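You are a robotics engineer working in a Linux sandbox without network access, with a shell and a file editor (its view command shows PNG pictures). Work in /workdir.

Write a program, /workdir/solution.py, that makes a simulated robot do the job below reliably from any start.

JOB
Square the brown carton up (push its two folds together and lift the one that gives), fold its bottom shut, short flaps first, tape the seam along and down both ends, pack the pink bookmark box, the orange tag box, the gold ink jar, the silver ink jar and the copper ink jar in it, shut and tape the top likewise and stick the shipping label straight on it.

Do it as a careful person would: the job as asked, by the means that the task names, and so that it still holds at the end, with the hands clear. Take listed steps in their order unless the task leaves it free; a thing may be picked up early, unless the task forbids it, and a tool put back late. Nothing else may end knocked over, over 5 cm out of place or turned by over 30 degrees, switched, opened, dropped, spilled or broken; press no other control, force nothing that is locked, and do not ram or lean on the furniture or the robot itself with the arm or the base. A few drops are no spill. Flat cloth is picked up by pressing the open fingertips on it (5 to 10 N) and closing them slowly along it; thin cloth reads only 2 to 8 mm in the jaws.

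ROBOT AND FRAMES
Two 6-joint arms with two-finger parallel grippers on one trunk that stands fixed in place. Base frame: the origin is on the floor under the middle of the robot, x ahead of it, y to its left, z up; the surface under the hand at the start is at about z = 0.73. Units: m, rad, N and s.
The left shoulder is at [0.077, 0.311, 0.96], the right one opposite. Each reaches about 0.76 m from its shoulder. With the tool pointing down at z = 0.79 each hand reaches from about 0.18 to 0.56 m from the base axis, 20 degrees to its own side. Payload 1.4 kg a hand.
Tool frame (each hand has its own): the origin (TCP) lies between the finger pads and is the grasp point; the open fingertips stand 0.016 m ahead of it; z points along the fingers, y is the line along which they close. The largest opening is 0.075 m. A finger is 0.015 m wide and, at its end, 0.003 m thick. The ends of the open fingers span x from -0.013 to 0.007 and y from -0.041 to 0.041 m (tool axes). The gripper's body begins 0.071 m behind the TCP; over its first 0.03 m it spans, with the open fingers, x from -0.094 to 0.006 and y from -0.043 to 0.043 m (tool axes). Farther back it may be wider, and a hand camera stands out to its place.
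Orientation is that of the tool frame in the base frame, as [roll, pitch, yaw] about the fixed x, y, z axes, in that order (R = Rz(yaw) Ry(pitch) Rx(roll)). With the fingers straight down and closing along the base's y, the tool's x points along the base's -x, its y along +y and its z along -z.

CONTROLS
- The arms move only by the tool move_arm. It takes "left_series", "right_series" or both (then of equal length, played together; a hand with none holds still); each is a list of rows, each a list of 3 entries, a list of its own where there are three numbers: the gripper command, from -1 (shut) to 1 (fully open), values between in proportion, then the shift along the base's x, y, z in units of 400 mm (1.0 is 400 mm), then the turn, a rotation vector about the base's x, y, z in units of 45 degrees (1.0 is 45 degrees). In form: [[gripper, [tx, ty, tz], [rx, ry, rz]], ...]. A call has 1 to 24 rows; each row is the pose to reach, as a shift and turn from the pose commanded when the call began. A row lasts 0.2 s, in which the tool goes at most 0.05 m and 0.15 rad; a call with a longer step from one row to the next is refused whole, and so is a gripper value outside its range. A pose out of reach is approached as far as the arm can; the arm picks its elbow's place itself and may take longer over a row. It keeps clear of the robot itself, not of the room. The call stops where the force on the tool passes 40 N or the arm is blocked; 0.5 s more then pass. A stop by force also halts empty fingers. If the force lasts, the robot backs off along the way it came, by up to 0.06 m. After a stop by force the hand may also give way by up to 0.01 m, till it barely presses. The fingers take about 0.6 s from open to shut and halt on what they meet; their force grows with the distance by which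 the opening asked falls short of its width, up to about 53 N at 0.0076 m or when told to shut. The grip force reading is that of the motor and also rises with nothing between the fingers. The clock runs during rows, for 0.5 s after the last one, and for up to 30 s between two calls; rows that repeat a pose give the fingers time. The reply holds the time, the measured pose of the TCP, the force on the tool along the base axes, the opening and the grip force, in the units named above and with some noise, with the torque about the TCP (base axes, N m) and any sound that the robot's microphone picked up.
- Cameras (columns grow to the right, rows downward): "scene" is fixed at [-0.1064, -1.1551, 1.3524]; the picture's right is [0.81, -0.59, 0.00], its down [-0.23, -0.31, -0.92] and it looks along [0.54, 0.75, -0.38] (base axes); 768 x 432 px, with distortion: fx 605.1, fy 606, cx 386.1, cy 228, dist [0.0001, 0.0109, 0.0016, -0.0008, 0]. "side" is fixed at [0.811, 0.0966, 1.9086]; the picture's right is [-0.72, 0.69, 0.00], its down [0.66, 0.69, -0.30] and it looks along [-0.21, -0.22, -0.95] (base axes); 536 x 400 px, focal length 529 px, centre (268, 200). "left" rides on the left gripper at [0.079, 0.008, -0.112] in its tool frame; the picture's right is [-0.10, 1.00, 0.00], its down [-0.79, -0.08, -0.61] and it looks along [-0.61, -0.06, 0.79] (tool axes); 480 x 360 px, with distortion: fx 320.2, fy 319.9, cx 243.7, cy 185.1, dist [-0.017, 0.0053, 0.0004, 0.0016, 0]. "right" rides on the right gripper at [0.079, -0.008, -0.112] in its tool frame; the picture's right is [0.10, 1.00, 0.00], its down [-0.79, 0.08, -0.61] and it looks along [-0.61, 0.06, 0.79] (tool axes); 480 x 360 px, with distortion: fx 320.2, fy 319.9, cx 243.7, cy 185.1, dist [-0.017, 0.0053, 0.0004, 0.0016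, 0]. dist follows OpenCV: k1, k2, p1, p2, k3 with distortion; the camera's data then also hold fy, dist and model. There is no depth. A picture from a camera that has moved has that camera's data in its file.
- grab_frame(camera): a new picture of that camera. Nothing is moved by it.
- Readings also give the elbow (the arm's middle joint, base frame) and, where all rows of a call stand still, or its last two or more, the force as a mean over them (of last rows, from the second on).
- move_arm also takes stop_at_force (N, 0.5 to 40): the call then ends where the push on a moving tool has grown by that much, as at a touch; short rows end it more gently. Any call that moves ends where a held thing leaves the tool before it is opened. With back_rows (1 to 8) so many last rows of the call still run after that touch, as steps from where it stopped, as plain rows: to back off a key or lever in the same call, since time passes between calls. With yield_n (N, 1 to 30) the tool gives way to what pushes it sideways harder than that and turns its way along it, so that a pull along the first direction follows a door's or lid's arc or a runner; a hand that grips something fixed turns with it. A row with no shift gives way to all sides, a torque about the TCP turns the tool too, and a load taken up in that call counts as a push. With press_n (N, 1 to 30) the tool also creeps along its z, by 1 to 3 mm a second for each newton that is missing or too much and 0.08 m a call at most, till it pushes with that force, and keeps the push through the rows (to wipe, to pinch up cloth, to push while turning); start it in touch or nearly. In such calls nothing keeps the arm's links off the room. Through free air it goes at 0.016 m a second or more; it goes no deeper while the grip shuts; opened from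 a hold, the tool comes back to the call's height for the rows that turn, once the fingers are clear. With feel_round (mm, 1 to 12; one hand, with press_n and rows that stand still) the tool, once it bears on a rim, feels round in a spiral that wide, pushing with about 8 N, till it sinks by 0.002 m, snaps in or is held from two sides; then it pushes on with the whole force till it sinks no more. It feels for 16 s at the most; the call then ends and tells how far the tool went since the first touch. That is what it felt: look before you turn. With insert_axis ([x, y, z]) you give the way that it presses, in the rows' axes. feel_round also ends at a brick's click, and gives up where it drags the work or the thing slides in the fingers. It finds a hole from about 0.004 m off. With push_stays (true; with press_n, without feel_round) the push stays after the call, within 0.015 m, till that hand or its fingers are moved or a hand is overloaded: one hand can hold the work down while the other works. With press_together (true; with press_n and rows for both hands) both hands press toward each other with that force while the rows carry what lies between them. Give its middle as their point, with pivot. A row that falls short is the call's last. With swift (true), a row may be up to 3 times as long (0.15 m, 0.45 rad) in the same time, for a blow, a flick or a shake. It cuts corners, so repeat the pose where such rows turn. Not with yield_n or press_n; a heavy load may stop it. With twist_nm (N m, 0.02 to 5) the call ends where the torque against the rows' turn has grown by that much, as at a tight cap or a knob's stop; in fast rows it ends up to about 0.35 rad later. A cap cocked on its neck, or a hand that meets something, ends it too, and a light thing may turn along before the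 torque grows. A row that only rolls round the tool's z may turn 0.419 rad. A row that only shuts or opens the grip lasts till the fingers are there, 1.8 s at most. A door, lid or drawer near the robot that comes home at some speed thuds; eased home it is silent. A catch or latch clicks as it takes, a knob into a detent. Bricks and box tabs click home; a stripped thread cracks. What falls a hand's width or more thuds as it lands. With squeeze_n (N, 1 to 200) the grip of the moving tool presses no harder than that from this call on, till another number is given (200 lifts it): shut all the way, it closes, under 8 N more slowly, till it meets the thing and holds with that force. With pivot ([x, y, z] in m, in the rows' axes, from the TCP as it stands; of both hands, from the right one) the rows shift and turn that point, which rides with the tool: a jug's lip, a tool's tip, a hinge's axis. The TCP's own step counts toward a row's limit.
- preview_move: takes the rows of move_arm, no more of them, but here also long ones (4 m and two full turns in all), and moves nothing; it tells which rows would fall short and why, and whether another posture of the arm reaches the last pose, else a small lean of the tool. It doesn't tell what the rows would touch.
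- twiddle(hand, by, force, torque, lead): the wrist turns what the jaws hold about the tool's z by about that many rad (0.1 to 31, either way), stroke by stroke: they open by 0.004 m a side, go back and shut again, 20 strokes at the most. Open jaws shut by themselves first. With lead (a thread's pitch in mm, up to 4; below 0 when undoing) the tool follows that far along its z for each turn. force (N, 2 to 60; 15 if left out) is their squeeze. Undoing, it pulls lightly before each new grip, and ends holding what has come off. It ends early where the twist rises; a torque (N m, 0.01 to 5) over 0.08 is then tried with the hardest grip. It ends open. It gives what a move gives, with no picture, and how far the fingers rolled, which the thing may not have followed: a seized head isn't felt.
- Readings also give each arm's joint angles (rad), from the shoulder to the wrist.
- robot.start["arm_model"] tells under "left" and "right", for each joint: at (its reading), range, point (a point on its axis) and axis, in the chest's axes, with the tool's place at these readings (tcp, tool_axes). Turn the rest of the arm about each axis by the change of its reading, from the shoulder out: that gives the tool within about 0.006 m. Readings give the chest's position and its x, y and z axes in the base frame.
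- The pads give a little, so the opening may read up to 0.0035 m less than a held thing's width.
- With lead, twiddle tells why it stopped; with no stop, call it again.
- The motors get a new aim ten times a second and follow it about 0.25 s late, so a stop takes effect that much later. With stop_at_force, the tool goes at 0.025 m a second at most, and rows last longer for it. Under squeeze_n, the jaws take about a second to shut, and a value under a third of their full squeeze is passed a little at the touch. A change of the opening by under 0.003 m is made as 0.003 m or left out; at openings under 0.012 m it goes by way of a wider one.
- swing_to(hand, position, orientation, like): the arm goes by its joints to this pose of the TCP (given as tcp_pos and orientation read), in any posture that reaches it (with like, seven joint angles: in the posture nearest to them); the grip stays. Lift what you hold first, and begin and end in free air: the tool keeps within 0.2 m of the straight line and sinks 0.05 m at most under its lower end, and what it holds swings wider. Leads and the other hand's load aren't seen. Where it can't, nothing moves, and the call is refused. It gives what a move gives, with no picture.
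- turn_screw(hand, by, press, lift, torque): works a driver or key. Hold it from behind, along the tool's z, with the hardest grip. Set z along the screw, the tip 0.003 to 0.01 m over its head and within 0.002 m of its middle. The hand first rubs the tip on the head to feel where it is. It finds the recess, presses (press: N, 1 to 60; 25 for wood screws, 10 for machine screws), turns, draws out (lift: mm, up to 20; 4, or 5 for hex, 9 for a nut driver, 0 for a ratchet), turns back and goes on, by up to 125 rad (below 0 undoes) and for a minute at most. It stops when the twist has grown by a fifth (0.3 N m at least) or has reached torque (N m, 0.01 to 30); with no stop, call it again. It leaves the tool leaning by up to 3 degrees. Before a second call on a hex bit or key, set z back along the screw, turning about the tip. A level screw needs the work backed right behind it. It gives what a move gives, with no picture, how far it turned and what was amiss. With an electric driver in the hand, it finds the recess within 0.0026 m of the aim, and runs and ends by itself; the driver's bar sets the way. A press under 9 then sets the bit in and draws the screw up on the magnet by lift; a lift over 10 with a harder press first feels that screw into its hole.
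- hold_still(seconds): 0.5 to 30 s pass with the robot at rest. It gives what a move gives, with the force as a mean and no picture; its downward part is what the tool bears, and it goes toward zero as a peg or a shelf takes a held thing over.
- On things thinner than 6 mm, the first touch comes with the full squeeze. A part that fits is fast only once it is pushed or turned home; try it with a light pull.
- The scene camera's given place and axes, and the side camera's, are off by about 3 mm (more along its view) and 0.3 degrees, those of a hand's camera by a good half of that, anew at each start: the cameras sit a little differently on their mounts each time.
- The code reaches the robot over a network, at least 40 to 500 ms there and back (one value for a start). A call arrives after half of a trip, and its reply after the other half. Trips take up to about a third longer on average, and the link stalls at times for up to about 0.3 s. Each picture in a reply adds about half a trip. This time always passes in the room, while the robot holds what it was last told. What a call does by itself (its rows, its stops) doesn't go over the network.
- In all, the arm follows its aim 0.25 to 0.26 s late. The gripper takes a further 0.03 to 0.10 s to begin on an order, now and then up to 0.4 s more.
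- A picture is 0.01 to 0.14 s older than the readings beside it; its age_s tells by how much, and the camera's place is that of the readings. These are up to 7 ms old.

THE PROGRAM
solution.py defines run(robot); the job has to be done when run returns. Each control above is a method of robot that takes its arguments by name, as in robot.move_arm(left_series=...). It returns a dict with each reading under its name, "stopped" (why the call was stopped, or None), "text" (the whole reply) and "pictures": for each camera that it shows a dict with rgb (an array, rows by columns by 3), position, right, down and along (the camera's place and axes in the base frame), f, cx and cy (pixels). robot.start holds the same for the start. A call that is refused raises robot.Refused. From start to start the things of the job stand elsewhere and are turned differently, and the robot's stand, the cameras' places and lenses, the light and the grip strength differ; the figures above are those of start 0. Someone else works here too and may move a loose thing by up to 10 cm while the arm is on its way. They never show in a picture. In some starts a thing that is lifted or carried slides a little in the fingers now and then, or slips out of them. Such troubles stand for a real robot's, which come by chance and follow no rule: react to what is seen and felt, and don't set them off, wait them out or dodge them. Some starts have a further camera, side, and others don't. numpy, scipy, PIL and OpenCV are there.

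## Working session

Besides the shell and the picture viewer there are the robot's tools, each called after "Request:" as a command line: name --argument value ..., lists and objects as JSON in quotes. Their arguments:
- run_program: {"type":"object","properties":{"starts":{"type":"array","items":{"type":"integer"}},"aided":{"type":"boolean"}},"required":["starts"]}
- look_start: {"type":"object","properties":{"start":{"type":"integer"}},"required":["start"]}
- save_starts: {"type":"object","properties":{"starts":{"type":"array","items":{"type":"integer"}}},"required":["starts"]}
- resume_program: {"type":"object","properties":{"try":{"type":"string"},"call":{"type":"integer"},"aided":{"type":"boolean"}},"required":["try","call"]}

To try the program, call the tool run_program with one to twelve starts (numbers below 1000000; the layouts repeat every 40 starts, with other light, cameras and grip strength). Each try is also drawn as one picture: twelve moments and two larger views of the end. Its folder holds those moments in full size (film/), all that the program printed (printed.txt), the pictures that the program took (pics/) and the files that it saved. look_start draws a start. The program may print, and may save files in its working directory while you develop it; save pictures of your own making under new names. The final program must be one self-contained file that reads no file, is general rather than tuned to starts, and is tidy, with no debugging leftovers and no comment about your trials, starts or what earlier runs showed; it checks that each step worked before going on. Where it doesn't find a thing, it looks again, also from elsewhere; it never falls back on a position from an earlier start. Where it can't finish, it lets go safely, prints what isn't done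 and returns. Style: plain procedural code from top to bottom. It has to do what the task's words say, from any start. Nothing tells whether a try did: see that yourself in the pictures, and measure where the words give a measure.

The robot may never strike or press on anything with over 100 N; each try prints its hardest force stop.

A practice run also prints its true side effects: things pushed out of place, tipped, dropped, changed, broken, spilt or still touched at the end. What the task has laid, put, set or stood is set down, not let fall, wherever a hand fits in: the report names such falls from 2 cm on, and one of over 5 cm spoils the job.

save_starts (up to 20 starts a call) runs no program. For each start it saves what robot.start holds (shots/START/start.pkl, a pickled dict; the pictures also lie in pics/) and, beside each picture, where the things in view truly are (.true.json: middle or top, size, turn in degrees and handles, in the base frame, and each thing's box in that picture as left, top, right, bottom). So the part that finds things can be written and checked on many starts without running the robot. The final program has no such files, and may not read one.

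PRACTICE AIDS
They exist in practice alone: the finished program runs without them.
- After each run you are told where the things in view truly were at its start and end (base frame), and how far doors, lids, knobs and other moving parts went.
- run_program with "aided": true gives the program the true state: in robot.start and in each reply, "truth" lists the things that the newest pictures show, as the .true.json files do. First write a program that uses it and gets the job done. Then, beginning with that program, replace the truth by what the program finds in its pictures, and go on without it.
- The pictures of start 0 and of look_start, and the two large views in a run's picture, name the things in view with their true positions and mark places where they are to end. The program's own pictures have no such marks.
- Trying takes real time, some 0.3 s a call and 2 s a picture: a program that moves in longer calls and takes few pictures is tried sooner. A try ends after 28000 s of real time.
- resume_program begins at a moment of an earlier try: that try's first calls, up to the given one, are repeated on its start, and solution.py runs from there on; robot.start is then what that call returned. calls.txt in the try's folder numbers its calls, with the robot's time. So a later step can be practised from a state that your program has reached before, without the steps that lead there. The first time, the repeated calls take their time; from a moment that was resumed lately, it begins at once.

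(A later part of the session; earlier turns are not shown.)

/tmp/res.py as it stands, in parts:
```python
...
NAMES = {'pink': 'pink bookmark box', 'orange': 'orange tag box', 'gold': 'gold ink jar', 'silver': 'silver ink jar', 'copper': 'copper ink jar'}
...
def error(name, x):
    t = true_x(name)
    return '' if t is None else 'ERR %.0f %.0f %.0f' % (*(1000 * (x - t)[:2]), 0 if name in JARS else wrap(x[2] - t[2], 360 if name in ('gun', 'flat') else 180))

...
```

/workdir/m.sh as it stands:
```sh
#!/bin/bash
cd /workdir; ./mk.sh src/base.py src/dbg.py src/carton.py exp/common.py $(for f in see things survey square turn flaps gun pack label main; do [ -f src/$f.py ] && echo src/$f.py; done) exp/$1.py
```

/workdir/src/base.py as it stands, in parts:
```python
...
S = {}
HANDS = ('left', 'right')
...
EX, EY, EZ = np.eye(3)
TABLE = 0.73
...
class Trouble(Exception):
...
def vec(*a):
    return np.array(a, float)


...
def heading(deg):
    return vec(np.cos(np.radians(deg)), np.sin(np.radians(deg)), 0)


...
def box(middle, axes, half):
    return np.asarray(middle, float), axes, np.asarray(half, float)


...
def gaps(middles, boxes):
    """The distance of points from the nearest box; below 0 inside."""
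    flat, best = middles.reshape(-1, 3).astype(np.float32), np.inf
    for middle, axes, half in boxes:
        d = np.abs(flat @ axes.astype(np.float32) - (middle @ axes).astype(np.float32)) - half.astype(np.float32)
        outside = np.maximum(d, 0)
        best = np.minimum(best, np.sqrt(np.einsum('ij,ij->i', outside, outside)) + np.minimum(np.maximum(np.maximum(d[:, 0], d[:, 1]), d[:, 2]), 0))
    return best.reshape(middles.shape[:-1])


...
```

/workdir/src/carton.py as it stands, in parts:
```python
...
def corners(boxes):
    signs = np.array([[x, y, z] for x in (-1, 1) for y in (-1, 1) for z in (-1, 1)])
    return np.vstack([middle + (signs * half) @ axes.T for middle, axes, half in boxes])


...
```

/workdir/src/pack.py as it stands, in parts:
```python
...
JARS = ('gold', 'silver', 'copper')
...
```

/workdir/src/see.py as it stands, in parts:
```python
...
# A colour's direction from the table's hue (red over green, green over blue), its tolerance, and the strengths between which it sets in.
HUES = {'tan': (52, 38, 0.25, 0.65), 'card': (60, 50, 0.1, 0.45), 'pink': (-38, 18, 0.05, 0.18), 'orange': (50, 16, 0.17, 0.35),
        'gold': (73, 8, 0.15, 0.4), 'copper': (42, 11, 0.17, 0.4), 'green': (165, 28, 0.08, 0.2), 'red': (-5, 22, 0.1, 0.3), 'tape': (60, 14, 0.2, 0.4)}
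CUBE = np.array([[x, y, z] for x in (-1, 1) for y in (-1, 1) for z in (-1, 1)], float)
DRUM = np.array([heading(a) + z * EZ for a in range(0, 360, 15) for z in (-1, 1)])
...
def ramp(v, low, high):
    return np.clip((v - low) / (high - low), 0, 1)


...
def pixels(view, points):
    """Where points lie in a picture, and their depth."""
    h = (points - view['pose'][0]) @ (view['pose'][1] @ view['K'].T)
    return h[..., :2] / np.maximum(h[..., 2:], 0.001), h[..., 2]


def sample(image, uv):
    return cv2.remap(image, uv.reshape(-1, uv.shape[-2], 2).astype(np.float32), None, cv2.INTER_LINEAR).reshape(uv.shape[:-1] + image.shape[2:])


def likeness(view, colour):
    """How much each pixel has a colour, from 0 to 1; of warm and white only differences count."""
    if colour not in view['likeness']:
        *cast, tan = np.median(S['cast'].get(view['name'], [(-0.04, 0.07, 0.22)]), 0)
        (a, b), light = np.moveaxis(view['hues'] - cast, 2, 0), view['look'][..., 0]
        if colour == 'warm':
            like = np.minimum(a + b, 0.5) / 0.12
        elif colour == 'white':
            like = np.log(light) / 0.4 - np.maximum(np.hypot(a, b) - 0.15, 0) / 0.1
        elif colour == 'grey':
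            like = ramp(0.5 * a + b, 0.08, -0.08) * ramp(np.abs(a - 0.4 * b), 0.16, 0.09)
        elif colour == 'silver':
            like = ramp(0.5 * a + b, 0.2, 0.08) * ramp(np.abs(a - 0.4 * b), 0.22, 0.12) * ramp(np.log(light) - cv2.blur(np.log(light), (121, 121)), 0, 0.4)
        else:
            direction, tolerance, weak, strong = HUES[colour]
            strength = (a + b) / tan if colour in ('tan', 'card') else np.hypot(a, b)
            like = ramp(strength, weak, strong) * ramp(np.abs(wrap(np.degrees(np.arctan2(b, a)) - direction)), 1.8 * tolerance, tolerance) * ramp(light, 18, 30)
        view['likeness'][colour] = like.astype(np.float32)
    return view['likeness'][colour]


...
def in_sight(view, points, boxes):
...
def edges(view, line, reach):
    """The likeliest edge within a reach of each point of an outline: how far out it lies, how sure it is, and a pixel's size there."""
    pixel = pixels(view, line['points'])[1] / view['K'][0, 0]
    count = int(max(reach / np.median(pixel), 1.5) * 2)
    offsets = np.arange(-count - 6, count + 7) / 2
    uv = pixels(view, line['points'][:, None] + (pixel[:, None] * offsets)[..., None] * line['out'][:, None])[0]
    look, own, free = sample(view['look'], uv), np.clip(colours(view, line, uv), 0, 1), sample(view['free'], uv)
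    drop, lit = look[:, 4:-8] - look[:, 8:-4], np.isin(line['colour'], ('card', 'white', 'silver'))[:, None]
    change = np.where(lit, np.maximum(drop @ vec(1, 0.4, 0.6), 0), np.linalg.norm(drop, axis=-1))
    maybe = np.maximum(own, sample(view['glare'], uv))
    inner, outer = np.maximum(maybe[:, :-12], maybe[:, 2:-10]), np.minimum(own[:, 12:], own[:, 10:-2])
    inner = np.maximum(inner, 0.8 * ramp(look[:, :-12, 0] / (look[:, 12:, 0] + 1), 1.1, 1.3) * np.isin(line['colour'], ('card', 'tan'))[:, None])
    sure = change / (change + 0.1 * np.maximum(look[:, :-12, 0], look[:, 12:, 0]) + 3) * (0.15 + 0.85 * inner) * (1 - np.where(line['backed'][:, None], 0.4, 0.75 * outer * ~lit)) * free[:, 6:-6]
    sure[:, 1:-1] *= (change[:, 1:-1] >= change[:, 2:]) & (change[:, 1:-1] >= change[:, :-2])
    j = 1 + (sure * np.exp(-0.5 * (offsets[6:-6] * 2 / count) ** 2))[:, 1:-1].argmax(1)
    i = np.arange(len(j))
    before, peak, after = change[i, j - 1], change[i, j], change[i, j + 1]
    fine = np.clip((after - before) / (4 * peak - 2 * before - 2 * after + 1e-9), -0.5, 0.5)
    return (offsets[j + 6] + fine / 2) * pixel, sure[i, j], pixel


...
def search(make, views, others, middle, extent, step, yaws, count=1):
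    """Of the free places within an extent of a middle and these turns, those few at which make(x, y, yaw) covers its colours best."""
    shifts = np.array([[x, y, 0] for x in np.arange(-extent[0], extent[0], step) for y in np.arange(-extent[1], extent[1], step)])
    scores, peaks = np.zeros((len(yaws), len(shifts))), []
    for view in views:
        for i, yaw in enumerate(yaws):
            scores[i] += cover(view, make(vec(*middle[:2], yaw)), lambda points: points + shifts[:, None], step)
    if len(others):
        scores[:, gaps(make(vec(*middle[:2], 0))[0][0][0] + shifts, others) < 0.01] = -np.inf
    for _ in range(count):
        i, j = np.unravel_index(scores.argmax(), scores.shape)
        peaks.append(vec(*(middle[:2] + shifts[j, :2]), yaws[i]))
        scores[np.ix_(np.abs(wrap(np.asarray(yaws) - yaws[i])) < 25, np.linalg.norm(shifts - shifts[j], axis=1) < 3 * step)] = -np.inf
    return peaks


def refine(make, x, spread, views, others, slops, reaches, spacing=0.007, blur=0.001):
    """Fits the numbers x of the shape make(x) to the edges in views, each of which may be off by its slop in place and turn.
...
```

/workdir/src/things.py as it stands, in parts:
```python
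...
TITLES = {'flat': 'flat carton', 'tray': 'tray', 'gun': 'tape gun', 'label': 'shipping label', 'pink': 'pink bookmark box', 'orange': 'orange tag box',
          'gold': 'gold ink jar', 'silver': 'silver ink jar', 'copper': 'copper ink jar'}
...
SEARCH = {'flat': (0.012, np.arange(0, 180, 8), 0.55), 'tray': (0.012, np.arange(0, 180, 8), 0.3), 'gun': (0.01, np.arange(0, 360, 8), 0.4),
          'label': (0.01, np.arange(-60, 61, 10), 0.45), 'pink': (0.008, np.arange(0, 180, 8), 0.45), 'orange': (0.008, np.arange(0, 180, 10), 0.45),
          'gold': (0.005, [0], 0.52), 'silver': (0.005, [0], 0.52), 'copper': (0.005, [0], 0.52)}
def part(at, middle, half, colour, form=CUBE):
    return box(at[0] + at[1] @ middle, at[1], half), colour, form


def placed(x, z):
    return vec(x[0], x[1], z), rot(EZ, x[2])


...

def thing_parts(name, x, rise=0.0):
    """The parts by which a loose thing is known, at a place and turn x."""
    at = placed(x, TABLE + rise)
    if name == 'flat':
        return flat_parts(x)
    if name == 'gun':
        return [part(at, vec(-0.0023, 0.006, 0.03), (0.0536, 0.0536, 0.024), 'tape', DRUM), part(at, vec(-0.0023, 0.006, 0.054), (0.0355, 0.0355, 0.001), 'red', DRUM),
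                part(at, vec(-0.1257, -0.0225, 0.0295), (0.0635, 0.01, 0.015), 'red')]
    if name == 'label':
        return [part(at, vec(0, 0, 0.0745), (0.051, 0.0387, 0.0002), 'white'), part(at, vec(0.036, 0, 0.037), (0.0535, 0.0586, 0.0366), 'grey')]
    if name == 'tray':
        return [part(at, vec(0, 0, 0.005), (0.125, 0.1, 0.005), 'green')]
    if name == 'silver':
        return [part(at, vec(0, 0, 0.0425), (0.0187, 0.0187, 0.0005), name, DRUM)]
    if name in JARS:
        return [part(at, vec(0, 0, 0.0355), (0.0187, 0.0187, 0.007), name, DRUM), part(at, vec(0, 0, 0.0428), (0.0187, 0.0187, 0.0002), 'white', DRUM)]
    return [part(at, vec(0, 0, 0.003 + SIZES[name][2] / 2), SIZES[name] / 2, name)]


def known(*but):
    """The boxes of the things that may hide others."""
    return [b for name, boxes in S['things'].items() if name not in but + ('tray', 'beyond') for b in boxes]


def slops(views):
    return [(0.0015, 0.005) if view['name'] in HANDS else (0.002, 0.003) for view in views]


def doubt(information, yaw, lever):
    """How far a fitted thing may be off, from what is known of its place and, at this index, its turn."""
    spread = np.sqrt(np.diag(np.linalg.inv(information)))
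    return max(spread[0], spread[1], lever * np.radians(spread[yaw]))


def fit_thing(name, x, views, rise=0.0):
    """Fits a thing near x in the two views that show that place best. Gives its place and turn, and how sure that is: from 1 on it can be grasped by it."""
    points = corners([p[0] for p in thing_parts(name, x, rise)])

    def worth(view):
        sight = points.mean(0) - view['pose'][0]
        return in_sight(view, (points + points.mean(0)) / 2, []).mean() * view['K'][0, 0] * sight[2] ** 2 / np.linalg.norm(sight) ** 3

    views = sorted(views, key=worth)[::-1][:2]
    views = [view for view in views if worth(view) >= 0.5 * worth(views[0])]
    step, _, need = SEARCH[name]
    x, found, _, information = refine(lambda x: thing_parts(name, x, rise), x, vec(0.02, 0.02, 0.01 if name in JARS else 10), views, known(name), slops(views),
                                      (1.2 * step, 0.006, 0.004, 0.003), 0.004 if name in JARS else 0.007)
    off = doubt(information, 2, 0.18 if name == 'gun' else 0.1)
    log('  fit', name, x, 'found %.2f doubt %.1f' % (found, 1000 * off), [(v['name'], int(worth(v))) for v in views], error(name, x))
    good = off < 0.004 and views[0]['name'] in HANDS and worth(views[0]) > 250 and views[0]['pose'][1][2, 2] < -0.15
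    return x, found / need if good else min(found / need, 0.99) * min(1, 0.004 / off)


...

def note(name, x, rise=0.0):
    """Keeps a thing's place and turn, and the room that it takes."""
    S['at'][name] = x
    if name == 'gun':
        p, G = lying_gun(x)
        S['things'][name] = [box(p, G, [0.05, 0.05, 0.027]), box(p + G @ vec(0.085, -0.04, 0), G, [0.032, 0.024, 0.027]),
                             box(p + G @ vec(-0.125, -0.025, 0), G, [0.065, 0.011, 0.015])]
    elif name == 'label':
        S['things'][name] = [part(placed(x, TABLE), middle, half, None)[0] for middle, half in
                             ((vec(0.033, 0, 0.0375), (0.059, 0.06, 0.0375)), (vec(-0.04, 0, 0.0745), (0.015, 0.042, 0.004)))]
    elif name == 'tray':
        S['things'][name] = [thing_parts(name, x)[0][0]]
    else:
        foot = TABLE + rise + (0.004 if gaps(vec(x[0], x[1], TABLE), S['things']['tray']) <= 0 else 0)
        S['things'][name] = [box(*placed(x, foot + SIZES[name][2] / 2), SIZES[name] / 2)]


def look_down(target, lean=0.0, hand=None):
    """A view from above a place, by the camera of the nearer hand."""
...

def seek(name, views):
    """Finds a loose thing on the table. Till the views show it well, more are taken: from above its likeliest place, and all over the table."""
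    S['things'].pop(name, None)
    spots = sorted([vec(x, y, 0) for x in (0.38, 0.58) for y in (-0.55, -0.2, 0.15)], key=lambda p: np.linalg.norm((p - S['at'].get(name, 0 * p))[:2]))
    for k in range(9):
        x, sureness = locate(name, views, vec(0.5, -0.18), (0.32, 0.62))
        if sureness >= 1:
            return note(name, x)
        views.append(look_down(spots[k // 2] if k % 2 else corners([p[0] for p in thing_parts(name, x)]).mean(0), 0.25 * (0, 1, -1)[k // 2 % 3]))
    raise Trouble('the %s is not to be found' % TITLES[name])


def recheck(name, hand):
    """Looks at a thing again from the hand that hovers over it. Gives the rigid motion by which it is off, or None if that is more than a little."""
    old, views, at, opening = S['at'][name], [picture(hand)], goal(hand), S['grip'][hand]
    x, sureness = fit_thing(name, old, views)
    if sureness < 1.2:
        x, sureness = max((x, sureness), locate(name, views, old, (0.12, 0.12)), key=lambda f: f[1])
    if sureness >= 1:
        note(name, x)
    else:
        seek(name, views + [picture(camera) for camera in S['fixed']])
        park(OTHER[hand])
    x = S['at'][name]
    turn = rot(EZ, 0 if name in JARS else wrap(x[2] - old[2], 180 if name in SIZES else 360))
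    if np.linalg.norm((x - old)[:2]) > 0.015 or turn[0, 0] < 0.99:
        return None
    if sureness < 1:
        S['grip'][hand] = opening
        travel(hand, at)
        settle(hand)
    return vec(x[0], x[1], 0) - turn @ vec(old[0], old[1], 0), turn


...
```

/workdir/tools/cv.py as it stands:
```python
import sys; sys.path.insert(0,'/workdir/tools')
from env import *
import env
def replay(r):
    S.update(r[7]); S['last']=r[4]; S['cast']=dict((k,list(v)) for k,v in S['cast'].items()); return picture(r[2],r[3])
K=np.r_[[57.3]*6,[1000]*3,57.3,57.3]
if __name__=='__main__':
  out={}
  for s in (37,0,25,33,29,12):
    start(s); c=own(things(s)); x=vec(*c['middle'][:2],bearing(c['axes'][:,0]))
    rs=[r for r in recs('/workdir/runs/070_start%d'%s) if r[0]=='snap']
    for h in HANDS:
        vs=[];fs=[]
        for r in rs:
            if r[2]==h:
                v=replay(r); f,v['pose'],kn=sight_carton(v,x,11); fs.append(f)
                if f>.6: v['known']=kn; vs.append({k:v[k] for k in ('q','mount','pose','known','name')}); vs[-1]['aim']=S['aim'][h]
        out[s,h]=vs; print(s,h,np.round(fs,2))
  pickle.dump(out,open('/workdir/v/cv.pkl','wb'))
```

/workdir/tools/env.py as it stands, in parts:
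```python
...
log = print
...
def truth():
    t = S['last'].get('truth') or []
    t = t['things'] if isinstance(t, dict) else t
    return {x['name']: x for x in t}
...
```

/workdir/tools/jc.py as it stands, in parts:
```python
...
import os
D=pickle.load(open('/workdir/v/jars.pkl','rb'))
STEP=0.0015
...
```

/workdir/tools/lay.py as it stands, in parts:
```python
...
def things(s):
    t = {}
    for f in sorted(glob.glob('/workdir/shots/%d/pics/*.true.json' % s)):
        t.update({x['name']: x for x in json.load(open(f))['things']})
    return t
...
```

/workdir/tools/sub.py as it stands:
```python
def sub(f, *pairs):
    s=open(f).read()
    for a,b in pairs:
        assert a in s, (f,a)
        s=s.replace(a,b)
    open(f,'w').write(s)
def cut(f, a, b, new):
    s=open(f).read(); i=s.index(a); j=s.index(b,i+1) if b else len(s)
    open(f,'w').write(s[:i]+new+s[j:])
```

```bash
cd /workdir && cat > /tmp/e2.py <<'E'
exec(open('tools/sub.py').read())
sub('src/see.py',
("""        'gold': (73, 8, 0.15, 0.4), 'copper': (42, 11, 0.17, 0.4), 'green'""", "        'green'"),
("""        elif colour == 'silver':
            like = ramp(0.5 * a + b, 0.2, 0.08) * ramp(np.abs(a - 0.4 * b), 0.22, 0.12) * ramp(np.log(light) - cv2.blur(np.log(light), (121, 121)), 0, 0.4)
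""", ""),
("('card', 'white', 'silver')", "('card', 'white')"))
open('src/see.py','a').write('''

def lids(view):
    """The places where a view shows a circle like a jar's lid, each with the share of it that shows and with the metal that it seems to be."""
    if 'lids' not in view:
        grid = np.stack(np.broadcast_arrays(*np.ix_(np.arange(0.16, 0.84, 0.0015), np.arange(-0.8, 0.45, 0.0015)), TABLE + 0.0425), -1)
        uv, view['lids'] = pixels(view, grid)[0], []
        look, hues = sample(view['look'], uv), sample(view['hues'], uv) - np.median(S['cast'].get(view['name'], [(-0.04, 0.07)]), 0)[:2]
        # Squared as complex numbers, the slopes of an edge are the same whichever of its sides is the brighter.
        slope = np.square(np.gradient(look, axis=0) + 1j * np.gradient(look, axis=1)).sum(-1)
        slope *= cv2.erode(sample(view['free'], uv), np.ones((3, 3))) / (np.abs(slope) + (0.02 * look[..., 0] + 0.7) ** 2)
        at = 0.0015 * (np.arange(-15, 16)[:, None] + 1j * np.arange(-15, 16))
        ring = np.exp(-((np.abs(at) - 0.0187) / 0.0015) ** 2)
        ring = ring / ring.sum() * np.exp(2j * np.angle(at))
        share = cv2.filter2D(slope.real, -1, ring.real) + cv2.filter2D(slope.imag, -1, ring.imag)
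        for i, j in np.argwhere((share > 0.4) & (share == cv2.dilate(share, np.ones((21, 21))))):
            a, b = cv2.getRectSubPix(hues.astype(np.float32)[..., 0], (13, 13), (float(j), float(i))).mean(), cv2.getRectSubPix(hues.astype(np.float32)[..., 1], (13, 13), (float(j), float(i))).mean()
            view['lids'].append((grid[i, j], share[i, j], 'silver' if a + b < 0.12 else 'gold' if b > 1.7 * a else 'copper'))
    return view['lids']
''')
sub('src/see.py', ("""        uv, view['lids'] = pixels(view, grid)[0], []
        look, hues = sample(view['look'], uv), sample(view['hues'], uv) - np.median(S['cast'].get(view['name'], [(-0.04, 0.07)]), 0)[:2]
""", """        uv, view['lids'] = pixels(view, grid)[0], []
        look, hues = sample(view['look'], uv), cv2.blur(sample(view['hues'], uv), (13, 13)) - colour_cast(view)[:2]
"""),
("""            a, b = cv2.getRectSubPix(hues.astype(np.float32)[..., 0], (13, 13), (float(j), float(i))).mean(), cv2.getRectSubPix(hues.astype(np.float32)[..., 1], (13, 13), (float(j), float(i))).mean()
""", """            a, b = hues[i, j]
"""),
("""def likeness(view, colour):""", '''def colour_cast(view):
    """The table's hue in a view's camera, and how much warmer the carton is."""
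    return np.median(S['cast'].get(view['name'], [(-0.04, 0.07, 0.22)]), 0)


def likeness(view, colour):'''),
("*cast, tan = np.median(S['cast'].get(view['name'], [(-0.04, 0.07, 0.22)]), 0)", "*cast, tan = colour_cast(view)"))
sub('src/things.py',
(""", 0.45),
          'gold': (0.005, [0], 0.52), 'silver': (0.005, [0], 0.52), 'copper': (0.005, [0], 0.52)}""", ", 0.45)}"),
("""    if name == 'silver':
        return [part(at, vec(0, 0, 0.0425), (0.0187, 0.0187, 0.0005), name, DRUM)]
    if name in JARS:
        return [part(at, vec(0, 0, 0.0355), (0.0187, 0.0187, 0.007), name, DRUM), part(at, vec(0, 0, 0.0428), (0.0187, 0.0187, 0.0002), 'white', DRUM)]
""", ""))
cut('src/things.py', 'def fit_thing(', 'def note(', '''def worth(view, points):
    """How well a view shows these points: its pixels to a metre there, less where it is aslant or they are hidden."""
    sight = points.mean(0) - view['pose'][0]
    return in_sight(view, points, []).mean() * view['K'][0, 0] * sight[2] ** 2 / np.linalg.norm(sight) ** 3


def close_up(view, points):
    return view['name'] in HANDS and worth(view, points) > 250 and view['pose'][1][2, 2] < -0.15


def find_jar(name, views, middle, extent):
    """The likeliest lid within an extent of a middle, and how sure that is. In a glare each metal looks like silver, and the last jar may look like any."""
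    others, best = known(name), (vec(*middle[:2], 0), 0)
    last = all(jar in S['things'] for jar in JARS if jar != name)
    for view in views:
        for at, share, metal in lids(view):
            if np.all(np.abs(at[:2] - middle[:2]) < extent) and gaps(at - 0.03 * EZ, others) > 0.012 and in_sight(view, at[None], others)[0]:
                sureness = share / 0.66 * (1 if metal == name else 0.8 if last or metal == 'silver' else 0.5)
                best = max(best, (vec(*at[:2], 0), sureness if close_up(view, at[None]) else sureness / 1.6), key=lambda fit: fit[1])
    log('  jar', name, best[0], 'sure %.2f' % best[1], error(name, best[0]))
    return best


def fit_thing(name, x, views):
    """Fits a thing near x in the two views that show that place best. Gives its place and turn, and how sure that is: from 1 on it can be grasped by it."""
    if name in JARS:
        return find_jar(name, views, x, (0.02, 0.02))
    points = corners([p[0] for p in thing_parts(name, x)])
    points = (points + points.mean(0)) / 2
    views = sorted(views, key=lambda view: worth(view, points))[::-1][:2]
    views = [view for view in views if worth(view, points) >= 0.5 * worth(views[0], points)]
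    step, _, need = SEARCH[name]
    x, found, _, information = refine(lambda x: thing_parts(name, x), x, vec(0.02, 0.02, 10), views, known(name), slops(views), (1.2 * step, 0.006, 0.004, 0.003))
    off = doubt(information, 2, 0.18 if name == 'gun' else 0.1)
    log('  fit', name, x, 'found %.2f doubt %.1f' % (found, 1000 * off), [(v['name'], int(worth(v, points))) for v in views], error(name, x))
    return x, found / need if off < 0.004 and close_up(views[0], points) else min(found / need, 0.99) * min(1, 0.004 / off)


def locate(name, views, middle, extent):
    if name in JARS:
        return find_jar(name, views, middle, extent)
    step, yaws, _ = SEARCH[name]
    peaks = search(lambda x: thing_parts(name, x)[:None if name == 'gun' else 1], views, [] if name == 'tray' else known(name), middle, extent, step, yaws, 3)
    fits = [fit_thing(name, x, views) for x in peaks]
    return max(zip(fits, (1.25, 1.05, 1)), key=lambda f: f[0][1] * f[1])[0]


''')
sub('src/things.py', ("def thing_parts(name, x, rise=0.0):", "def thing_parts(name, x):"), ("at = placed(x, TABLE + rise)\n    if name == 'flat'", "at = placed(x, TABLE)\n    if name == 'flat'"))
cut('src/things.py', 'def seek(', 'def recheck(', '''def seek(name, views):
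    """Finds a loose thing on the table, first near where it last was. Till the views show it well, more are taken:
    from above its likeliest place, and all over the table."""
    S['things'].pop(name, None)
    last = S['at'].get(name)
    spots = sorted([vec(x, y, 0) for x in (0.38, 0.58) for y in (-0.55, -0.2, 0.15)], key=lambda p: 0 if last is None else np.linalg.norm((p - last)[:2]))
    for k in range(0 if last is None else -3, 11):
        x, sureness = locate(name, views, last, (0.13, 0.13)) if k < 0 else locate(name, views, vec(0.5, -0.18), (0.32, 0.62))
        if sureness >= 1:
            return note(name, x)
        x = last if k == -3 else x
        target = spots[k // 2] if k > 0 and k % 2 else corners([p[0] for p in thing_parts(name, x)]).mean(0)
        views.append(look_down(target, 0.25 * (0, 1, -1)[(k if k < 0 else k // 2) % 3]))
    raise Trouble('the %s is not to be found' % TITLES[name])


''')
E
python3 /tmp/e2.py; cd tools; cat > je.py <<'E'
"""evaluates the jar finder on collected hand views"""
from cv import *
env.log=log=quiet; env.__dict__["log"]=quiet
D=pickle.load(open('/workdir/v/jars.pkl','rb')); rows=[]
for i,(run,r,got) in enumerate(D):
    v=replay(r); S['last']=dict(r[4]); T=truth(); keep=dict(S['things'])
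    for name,t in got.items():
        S['things']=dict(keep); S['things'].pop(name,None)
        if in_sight(v,t+.774*EZ+0.018*np.array([heading(a) for a in range(0,360,30)]),known(name)).mean()<.8: continue
        y,s=locate(name,[v],vec(.5,-.18),(.32,.62))
        S['things']['bar']=[box(vec(*t[:2],.74),np.eye(3),[.025,.025,.01])]
        for j in JARS:
            if j!=name and NAMES[j] in T: S['things'][j]=[box(vec(*T[NAMES[j]]['centre']),np.eye(3),[.02,.02,.02])]
        z,s3=locate(name,[v],vec(.5,-.18),(.32,.62))
        rows.append((i,JARS.index(name),s,1000*np.linalg.norm((y-t)[:2]),s3,*z[:2]))
R=np.array(rows); print('n',len(R),'right & sure',((R[:,2]>=1)&(R[:,3]<18)).sum(),'false max',R[:,4].max())
for q in R:
    if q[2]<1.05 or q[3]>12 or q[4]>.9: print(D[int(q[0])][0],D[int(q[0])][1][1],JARS[int(q[1])],q[2:].round(2))
E
time python3 je.py
```

```text
Traceback (most recent call last):
  File "/workdir/tools/je.py", line 10, in <module>
    y,s=locate(name,[v],vec(.5,-.18),(.32,.62))
        ~~~~~~^^^^^^^^^^^^^^^^^^^^^^^^^^^^^^^^^
  File "<string>", line 106, in locate
  File "<string>", line 82, in find_jar
  File "<string>", line 390, in gaps
AttributeError: 'float' object has no attribute 'reshape'

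real	0m0.954s
user	0m0.884s
sys	0m0.192s
```

```bash
cd /workdir && python3 - <<'E'
exec(open('tools/sub.py').read())
sub('src/base.py', ("    flat, best = middles.reshape(-1, 3).astype(np.float32), np.inf\n", "    flat = middles.reshape(-1, 3).astype(np.float32)\n    best = np.full(len(flat), np.inf, np.float32)\n"))
sub('src/see.py', ("    if len(others):\n        scores[:, gaps(", "    scores[:, gaps("))
E
cd tools; time python3 je.py
```

```text
n 348 right & sure 334 false max 0.9791441559791565
095_start130 48 copper [ 1.17 61.    0.61  0.44  0.15]
095_start141 579 copper [ 1.19 57.37  0.54  0.36  0.15]
098_start200 468 silver [ 1.41 14.22  0.    0.5  -0.18]
098_start200 611 copper [ 1.15 15.89  0.    0.5  -0.18]
098_start205 47 silver [1.49 2.5  0.93 0.38 0.05]
098_start209 541 silver [ 1.29 16.16  0.69  0.41  0.14]
102_start211 46 copper [ 1.16 63.5   0.51  0.54 -0.01]
103_start255 45 copper [ 1.16 64.12  0.51  0.36  0.1 ]
103_start255 121 copper [ 1.16 65.62  0.52  0.37  0.1 ]
103_start255 527 gold [ 0.8  16.81  0.    0.5  -0.18]
103_start256 596 gold [ 1.04  8.14  0.    0.5  -0.18]
103_start256 659 silver [ 0.54  3.81  0.    0.5  -0.18]
103_start256 720 silver [ 0.55  3.81  0.    0.5  -0.18]
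103_start256 765 silver [ 1.36  7.11  0.91  0.38 -0.05]
103_start256 780 silver [ 0.57  7.16  0.    0.5  -0.18]
103_start257 44 copper [ 1.17 63.6   0.76  0.4   0.01]
103_start258 47 copper [  0.69 168.36   0.69   0.33  -0.01]
103_start258 646 silver [ 1.42 12.04  0.    0.5  -0.18]
103_start258 646 copper [ 1.48 12.5   0.    0.5  -0.18]
103_start259 44 copper [ 1.48 13.    0.53  0.37  0.21]
103_start260 48 silver [1.44 5.66 0.98 0.34 0.11]
103_start261 473 copper [1.01 6.5  0.72 0.63 0.29]
103_start262 608 copper [ 0.74  2.92  0.    0.5  -0.18]
103_start262 633 silver [1.05 1.   0.5  0.23 0.08]
103_start262 651 copper [ 0.74  2.92  0.    0.5  -0.18]
103_start267 48 copper [ 1.17 60.57  0.53  0.66  0.05]
103_start267 776 copper [ 1.43 12.26  0.    0.5  -0.18]
real	0m19.766s
user	0m20.156s
sys	0m1.718s
```

```bash
cd /workdir && python3 - <<'E'
exec(open('tools/sub.py').read())
sub('src/things.py', ("""and how sure that is. In a glare each metal looks like silver, and the last jar may look like any.\"\"\"""",
"""and how sure that is.
    In a glare all metals look alike, so the metal counts for less where no other jar is in question or more views are of no help.\"\"\""""),
("    last = all(jar in S['things'] for jar in JARS if jar != name)\n", "    lenient = all(jar in S['things'] for jar in JARS if jar != name) or extent[0] < 0.05 or len(views) > 9\n"),
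("else 0.8 if last or metal == 'silver' else 0.5)", "else 0.82 if lenient else 0.6)"))
E
for r in 259 260 265; do echo == $r; grep -v "travel\|aim \|sight\| fit " runs/103_start$r/log.txt | sed -n '/STEP squaring/,$p' | grep -v "^  #" | cut -c1-190 | head -42; done
```

```text
== 259
STEP squaring the carton up 49 122.8
  flat [ 0.4531 -0.1832 89.8986] 0.97 ERR -7 -3 -0
squaring here 5.1 there 0.7 [ 0.36   -0.2143 80.    ]
slide cost 2.3 [ 0.4531 -0.1832  0.7361] 90 -> [ 0.36   -0.2143  0.7361] 80 [ 0.36   -0.2143 80.    ] [0.185 0.    0.   ] [0. 0. 0.]
  flat [ 0.4535 -0.18   89.8634] 0.93 ERR -6 -0 -0
   span 5
   span 3
   span 5
   span 5
  flat [ 0.374  -0.2092 78.9805] 0.97 ERR -23 -14 2
squaring here 0.8 there 0.7 [ 0.36   -0.2143 80.    ]
square 0 (0, 15) cost 0.8
  flat [ 0.3724 -0.2041 79.2336] 0.94 ERR -8 1 0
hard 27
  see #96 0 ['sc'] found 0.86 [ 397. -135.  810.] yaw 79 open 90 [-1. -0. -2.  0.  3. -0. -0.  1.] ERR [-4.  4. -0.] rot [-1.  0.  0.] open 0 flaps [ 0.  0.  0. -0.  0. -0.  0. -0.]
  see #114 0 ['sc', 'le'] found 0.90 [ 477. -291.  790.] yaw 119 open 47 [ 2. -0. -1.  1. -1. -0.  1.  0.] ERR [-3.  0.  1.] rot [0. 0. 0.] open -0 flaps [ 0.  0.  0. -0.  0. -0.  0. -0.]
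TROUBLE 115 the carton does not stay square
STEP squaring the carton up 122 242.3
  see #125 0 ['sc', 'le'] found 0.87 [ 474. -296.  792.] yaw 119 open 48 [-1. -0. -1.  1. -3. -0.  1.  0.] ERR [-6. -5.  3.] rot [0. 0. 0.] open -0 flaps [ 0.  0.  0. -0.  0.  1.  0. -0.]
square 0 (-10, 0) cost 0.6
  see #130 0 ['sc', 'le'] found 0.86 [ 474. -293.  793.] yaw 119 open 47 [-1.  0. -1.  1. -3.  0.  0. -1.] ERR [-6. -2.  4.] rot [0. 0. 0.] open -0 flaps [ 0.  0.  0. -0.  0.  1.  0. -0.]
  see #141 0 ['sc'] found 0.69 [ 448. -228.  808.] yaw 119 open 88 [ 1. -3.  1.  1.  0.  1.  2. -0.] ERR [-2.  7. -5.] rot [2. 1. 1.] open -1 flaps [ 0.  0.  0. -0.  0.  2.  0. -0.]
TROUBLE 141 the fold did not lift
STEP squaring the carton up 149 286.3
  see #152 0 ['sc', 'le'] found 0.39 [ 449. -261.  808.] yaw 118 open 89 [ 3. -3.  1.  0.  1.  1.  2. -1.] ERR [-36.  33.  19.] rot [-0. -0.  0.] open 41 flaps [ 0.  0.  0. -0.  0.  1.  0. -
  see #153 1 ['sc', 'le', 'si'] found 0.35 [ 448. -261.  810.] yaw 118 open 86 [ 4. -4. -0. -2. -1.  1.  2. -3.] ERR [-36.  33.  20.] rot [-0. -0. -0.] open 38 flaps [ 0.  0.  0. -0.  0.  1.
  see #155 2 ['sc', 'le', 'si', 'ri'] found 0.31 [ 458. -254.  810.] yaw 119 open 87 [-0. -3.  4.  0. -1.  3.  3. -3.] ERR [-27.  40.  21.] rot [-0.  0.  1.] open 39 flaps [ 0.  0.  0. -0.  
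  see #158 3 ['sc', 'le', 'si', 'ri', 'ri'] found 0.32 [ 455. -251.  811.] yaw 118 open 89 [ 1. -3.  4.  0. -2.  1.  3. -4.] ERR [-30.  43.  21.] rot [-0. -0.  0.] open 41 flaps [ 0.  0.  0.
TROUBLE 160 the carton is not as it should be
STEP squaring the carton up 167 323.2
  see #170 0 ['sc', 'le'] found 0.40 [ 449. -262.  808.] yaw 118 open 89 [ 3. -4.  1.  0.  1.  1.  1. -1.] ERR [-36.  33.  19.] rot [-0. -0.  0.] open 41 flaps [ 0.  0.  0. -0.  0.  1.  0. -
  see #171 1 ['sc', 'le', 'si'] found 0.37 [ 454. -269.  809.] yaw 118 open 83 [ 1.  1.  1. -1. -1.  1.  4. -1.] ERR [-31.  25.  19.] rot [-0. -0.  0.] open 35 flaps [ 0.  0.  0. -0.  0.  1.
  see #173 2 ['sc', 'le', 'si', 'ri'] found 0.37 [ 456. -256.  810.] yaw 119 open 84 [ 1. -4.  2. -1. -2.  1.  4. -3.] ERR [-28.  38.  21.] rot [-0. -0.  1.] open 36 flaps [ 0.  0.  0. -0.  
  see #176 3 ['sc', 'le', 'si', 'ri', 'ri'] found 0.32 [ 454. -251.  811.] yaw 119 open 88 [ 2. -4.  3. -1. -2.  1.  3. -4.] ERR [-31.  43.  21.] rot [-0. -0.  0.] open 40 flaps [ 0.  0.  0.
TROUBLE 178 the carton is not as it should be
== 260
STEP squaring the carton up 51 133.8
  flat [ 0.3845 -0.1569 77.6636] 0.97 ERR 3 1 0
squaring here 1.5 there 0.2 [ 0.36   -0.2036 85.    ]
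square 0 (0, 15) cost 1.5
  flat [ 0.3822 -0.1542 77.8385] 0.95 ERR 1 4 0
hard 27
  see #80 0 ['sc'] found 0.54 [ 345. -177.  758.] yaw 83 open 19 [ 0.  0. -1. -0.  0.  1.  0. -0.] ERR [-31.  30.  22.] rot [ 0. -0.  2.] open 17 flaps [ 0.  0.  0. -0.  0.  0.  0. -0.]
  see #81 1 ['sc', 'si'] found 0.69 [ 381. -199.  759.] yaw 81 open 20 [ 3.  1. -0. -0.  1. -0. 26. -0.] ERR [ 4.  8. 22.] rot [ 0. -0. -0.] open 18 flaps [ 0.  0.  0. -0.  0.  0.  0. -0.]
TROUBLE 81 the fold did not lift
STEP squaring the carton up 88 202.2
  see #91 0 ['sc', 'le'] found 0.51 [ 380. -202.  761.] yaw 81 open 19 [ 5.  1. -0. -0.  0.  0. 28. -3.] ERR [ 3.  5. 25.] rot [-0. -0. -0.] open 17 flaps [ 0.  0.  0. -0.  0.  0.  0. -0.]
  see #92 1 ['sc', 'le', 'si'] found 0.58 [ 381. -200.  760.] yaw 81 open 19 [ 5.  1. -0. -0.  1.  0. 28. -2.] ERR [ 4.  7. 24.] rot [-0. -0. -0.] open 17 flaps [ 0.  0.  0. -0.  0.  0.  0. 
square 0 (0, 0) cost 0.2
  see #97 0 ['sc', 'le'] found 0.62 [ 381. -201.  763.] yaw 81 open 19 [ 5.  1. -1. -0.  4.  0. 29. -5.] ERR [ 4.  6. 26.] rot [-0.  0. -0.] open 17 flaps [ 0.  0.  0.  0.  0.  0.  0. -0.]
TROUBLE 105 the carton does not give
STEP squaring the carton up 113 246.0
  see #116 0 ['sc', 'le'] found 0.53 [ 377. -216.  763.] yaw 81 open 19 [ 7.  1. -1. -0.  2.  1. 29. -5.] ERR [ 3.  2. 27.] rot [-0.  0.  0.] open 17 flaps [ 0.  0.  0.  0.  0.  0.  0. -0.]
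  see #117 1 ['sc', 'le', 'si'] found 0.54 [ 379. -211.  760.] yaw 80 open 18 [ 6.  1.  0. -0.  0.  3. 27. -3.] ERR [ 5.  6. 24.] rot [-0.  0.  0.] open 16 flaps [ 0.  0.  0.  0.  0.  0.  0.
  see #120 2 ['sc', 'le', 'si', 'ri'] found 0.49 [ 378. -211.  761.] yaw 80 open 19 [ 6.  1. -1.  0.  1.  2. 28. -4.] ERR [ 4.  6. 25.] rot [-0.  0.  0.] open 17 flaps [ 0.  0.  0.  0.  0.  
  see #123 3 ['sc', 'le', 'si', 'ri', 'ri'] found 0.47 [ 379. -209.  762.] yaw 80 open 19 [ 6.  1. -0. -0.  2.  4. 28. -4.] ERR [ 4.  9. 26.] rot [-0.  0.  0.] open 17 flaps [ 0.  0.  0.  0.
TROUBLE 125 the carton is not as it should be
STEP squaring the carton up 132 293.5
  see #135 0 ['sc', 'le'] found 0.52 [ 377. -215.  763.] yaw 81 open 19 [ 7.  1. -1. -0.  2.  1. 29. -5.] ERR [ 2.  2. 27.] rot [-0.  0.  1.] open 17 flaps [ 0.  0.  0.  0.  0.  0.  0. -0.]
  see #136 1 ['sc', 'le', 'si'] found 0.53 [ 379. -211.  759.] yaw 80 open 18 [ 6.  1.  0. -0.  1.  4. 27. -3.] ERR [ 4.  6. 23.] rot [-0.  0.  0.] open 16 flaps [ 0.  0.  0.  0.  0.  0.  0.
  see #139 2 ['sc', 'le', 'si', 'ri'] found 0.49 [ 379. -211.  762.] yaw 81 open 19 [ 6.  1. -1.  0.  2.  3. 28. -4.] ERR [ 4.  7. 26.] rot [-0.  0.  0.] open 17 flaps [ 0.  0.  0.  0.  0.  
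  see #142 3 ['sc', 'le', 'si', 'ri', 'ri'] found 0.47 [ 379. -208.  762.] yaw 80 open 19 [ 6.  1. -0. -0.  2.  4. 28. -4.] ERR [ 4.  9. 26.] rot [-0.  0.  0.] open 17 flaps [ 0.  0.  0.  0.
TROUBLE 144 the carton is not as it should be
== 265
STEP squaring the carton up 49 131.7
  flat [ 0.4292 -0.2123 79.2878] 0.97 ERR -3 1 -0
squaring here 1.6 there 0.6 [ 0.36   -0.2033 85.    ]
square 0 (0, 0) cost 1.6
  flat [ 0.4293 -0.2104 79.3783] 0.94 ERR -3 3 -0
hard 27
  see #78 0 ['sc'] found 0.51 [ 354. -248.  772.] yaw 84 open 31 [ 0. -1. -1.  0.  0.  2.  0. -0.] ERR [-48.  21.  36.] rot [ 0. -0.  2.] open 29 flaps [ 0.  0.  0. -0.  0.  0.  0. -0.]
  see #79 1 ['sc', 'si'] found 0.39 [ 395. -256.  773.] yaw 81 open 31 [ 0.  1. -0.  0. -0. -0.  0.  0.] ERR [-7. 13. 36.] rot [ 0. -0. -1.] open 29 flaps [ 0.  0.  0. -0.  0.  0.  0. -0.]
TROUBLE 79 the carton is not as it should be
STEP squaring the carton up 87 201.8
  see #90 0 ['sc', 'le'] found 0.46 [ 354. -249.  772.] yaw 84 open 31 [ 0. -1. -1.  0.  3.  2.  0.  0.] ERR [-48.  20.  36.] rot [-0.  0.  1.] open 29 flaps [ 0.  0.  0. -0.  0.  0.  0. -0.
  see #91 1 ['sc', 'le', 'si'] found 0.37 [ 400. -239.  796.] yaw 82 open 56 [ 2. -2. -1.  0. -0.  2. -2.  0.] ERR [-2. 30. 59.] rot [-0.  0. -1.] open 54 flaps [ 0.  0.  0. -0.  0.  0.  0. 
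  see #94 2 ['sc', 'le', 'si', 'ri'] found 0.37 [ 399. -238.  793.] yaw 82 open 52 [ 2. -0. -0. -0. -1.  1. -2.  1.] ERR [-3. 31. 57.] rot [-0.  0. -1.] open 50 flaps [ 0.  0.  0. -0.  0.  0
  see #97 3 ['sc', 'le', 'si', 'ri', 'ri'] found 0.35 [ 402. -239.  795.] yaw 82 open 52 [-0. -1. -1.  0. -2.  2. -1.  0.] ERR [-0. 30. 58.] rot [-0.  0. -0.] open 50 flaps [ 0.  0.  0. -0. 
TROUBLE 99 the carton is not as it should be
STEP squaring the carton up 106 246.8
  see #109 0 ['sc', 'le'] found 0.46 [ 354. -249.  772.] yaw 84 open 31 [ 0. -0. -1. -0.  3.  2.  0. -0.] ERR [-48.  20.  36.] rot [-0.  0.  1.] open 29 flaps [ 0.  0.  0. -0.  0.  0.  0. -0
  see #110 1 ['sc', 'le', 'si'] found 0.37 [ 401. -239.  796.] yaw 82 open 55 [ 1. -2. -1.  1. -0.  2. -2.  0.] ERR [-1. 30. 59.] rot [-0.  0. -1.] open 53 flaps [ 0.  0.  0. -0.  0.  0.  0.
  see #113 2 ['sc', 'le', 'si', 'ri'] found 0.37 [ 399. -238.  793.] yaw 82 open 52 [ 1. -1. -1. -0. -0.  1. -2.  1.] ERR [-3. 32. 57.] rot [-0.  0. -1.] open 50 flaps [ 0.  0.  0. -0.  0.  
  see #116 3 ['sc', 'le', 'si', 'ri', 'ri'] found 0.33 [ 402. -239.  799.] yaw 83 open 53 [-4.  1.  1.  0. -2.  2. -1. -0.] ERR [-1. 31. 63.] rot [-0.  0.  0.] open 51 flaps [ 0.  0.  0. -0.
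TROUBLE 118 the carton is not as it should be
STEP squaring the carton up 124 291.1
  see #127 0 ['sc', 'le'] found 0.46 [ 354. -249.  772.] yaw 84 open 31 [ 0. -1. -1.  0.  3.  2.  0.  0.] ERR [-48.  20.  36.] rot [-0.  0.  1.] open 29 flaps [ 0.  0.  0. -0.  0.  0.  0. -0
  see #128 1 ['sc', 'le', 'si'] found 0.37 [ 401. -239.  795.] yaw 82 open 55 [ 2. -2. -2.  0. -0.  2. -2.  0.] ERR [-1. 30. 59.] rot [-0.  0. -1.] open 53 flaps [ 0.  0.  0. -0.  0.  0.  0.
  see #131 2 ['sc', 'le', 'si', 'ri'] found 0.36 [ 400. -238.  795.] yaw 82 open 52 [-0. -0. -1. -0. -2.  1. -1.  1.] ERR [-3. 31. 59.] rot [-0.  0. -0.] open 50 flaps [ 0.  0.  0. -0.  0.  
  see #134 3 ['sc', 'le', 'si', 'ri', 'ri'] found 0.34 [ 401. -239.  798.] yaw 83 open 53 [-4.  1.  0.  0. -1.  3. -1. -1.] ERR [-2. 31. 62.] rot [-0.  0.  0.] open 51 flaps [ 0.  0.  0. -0.
TROUBLE 136 the carton is not as it should be
```

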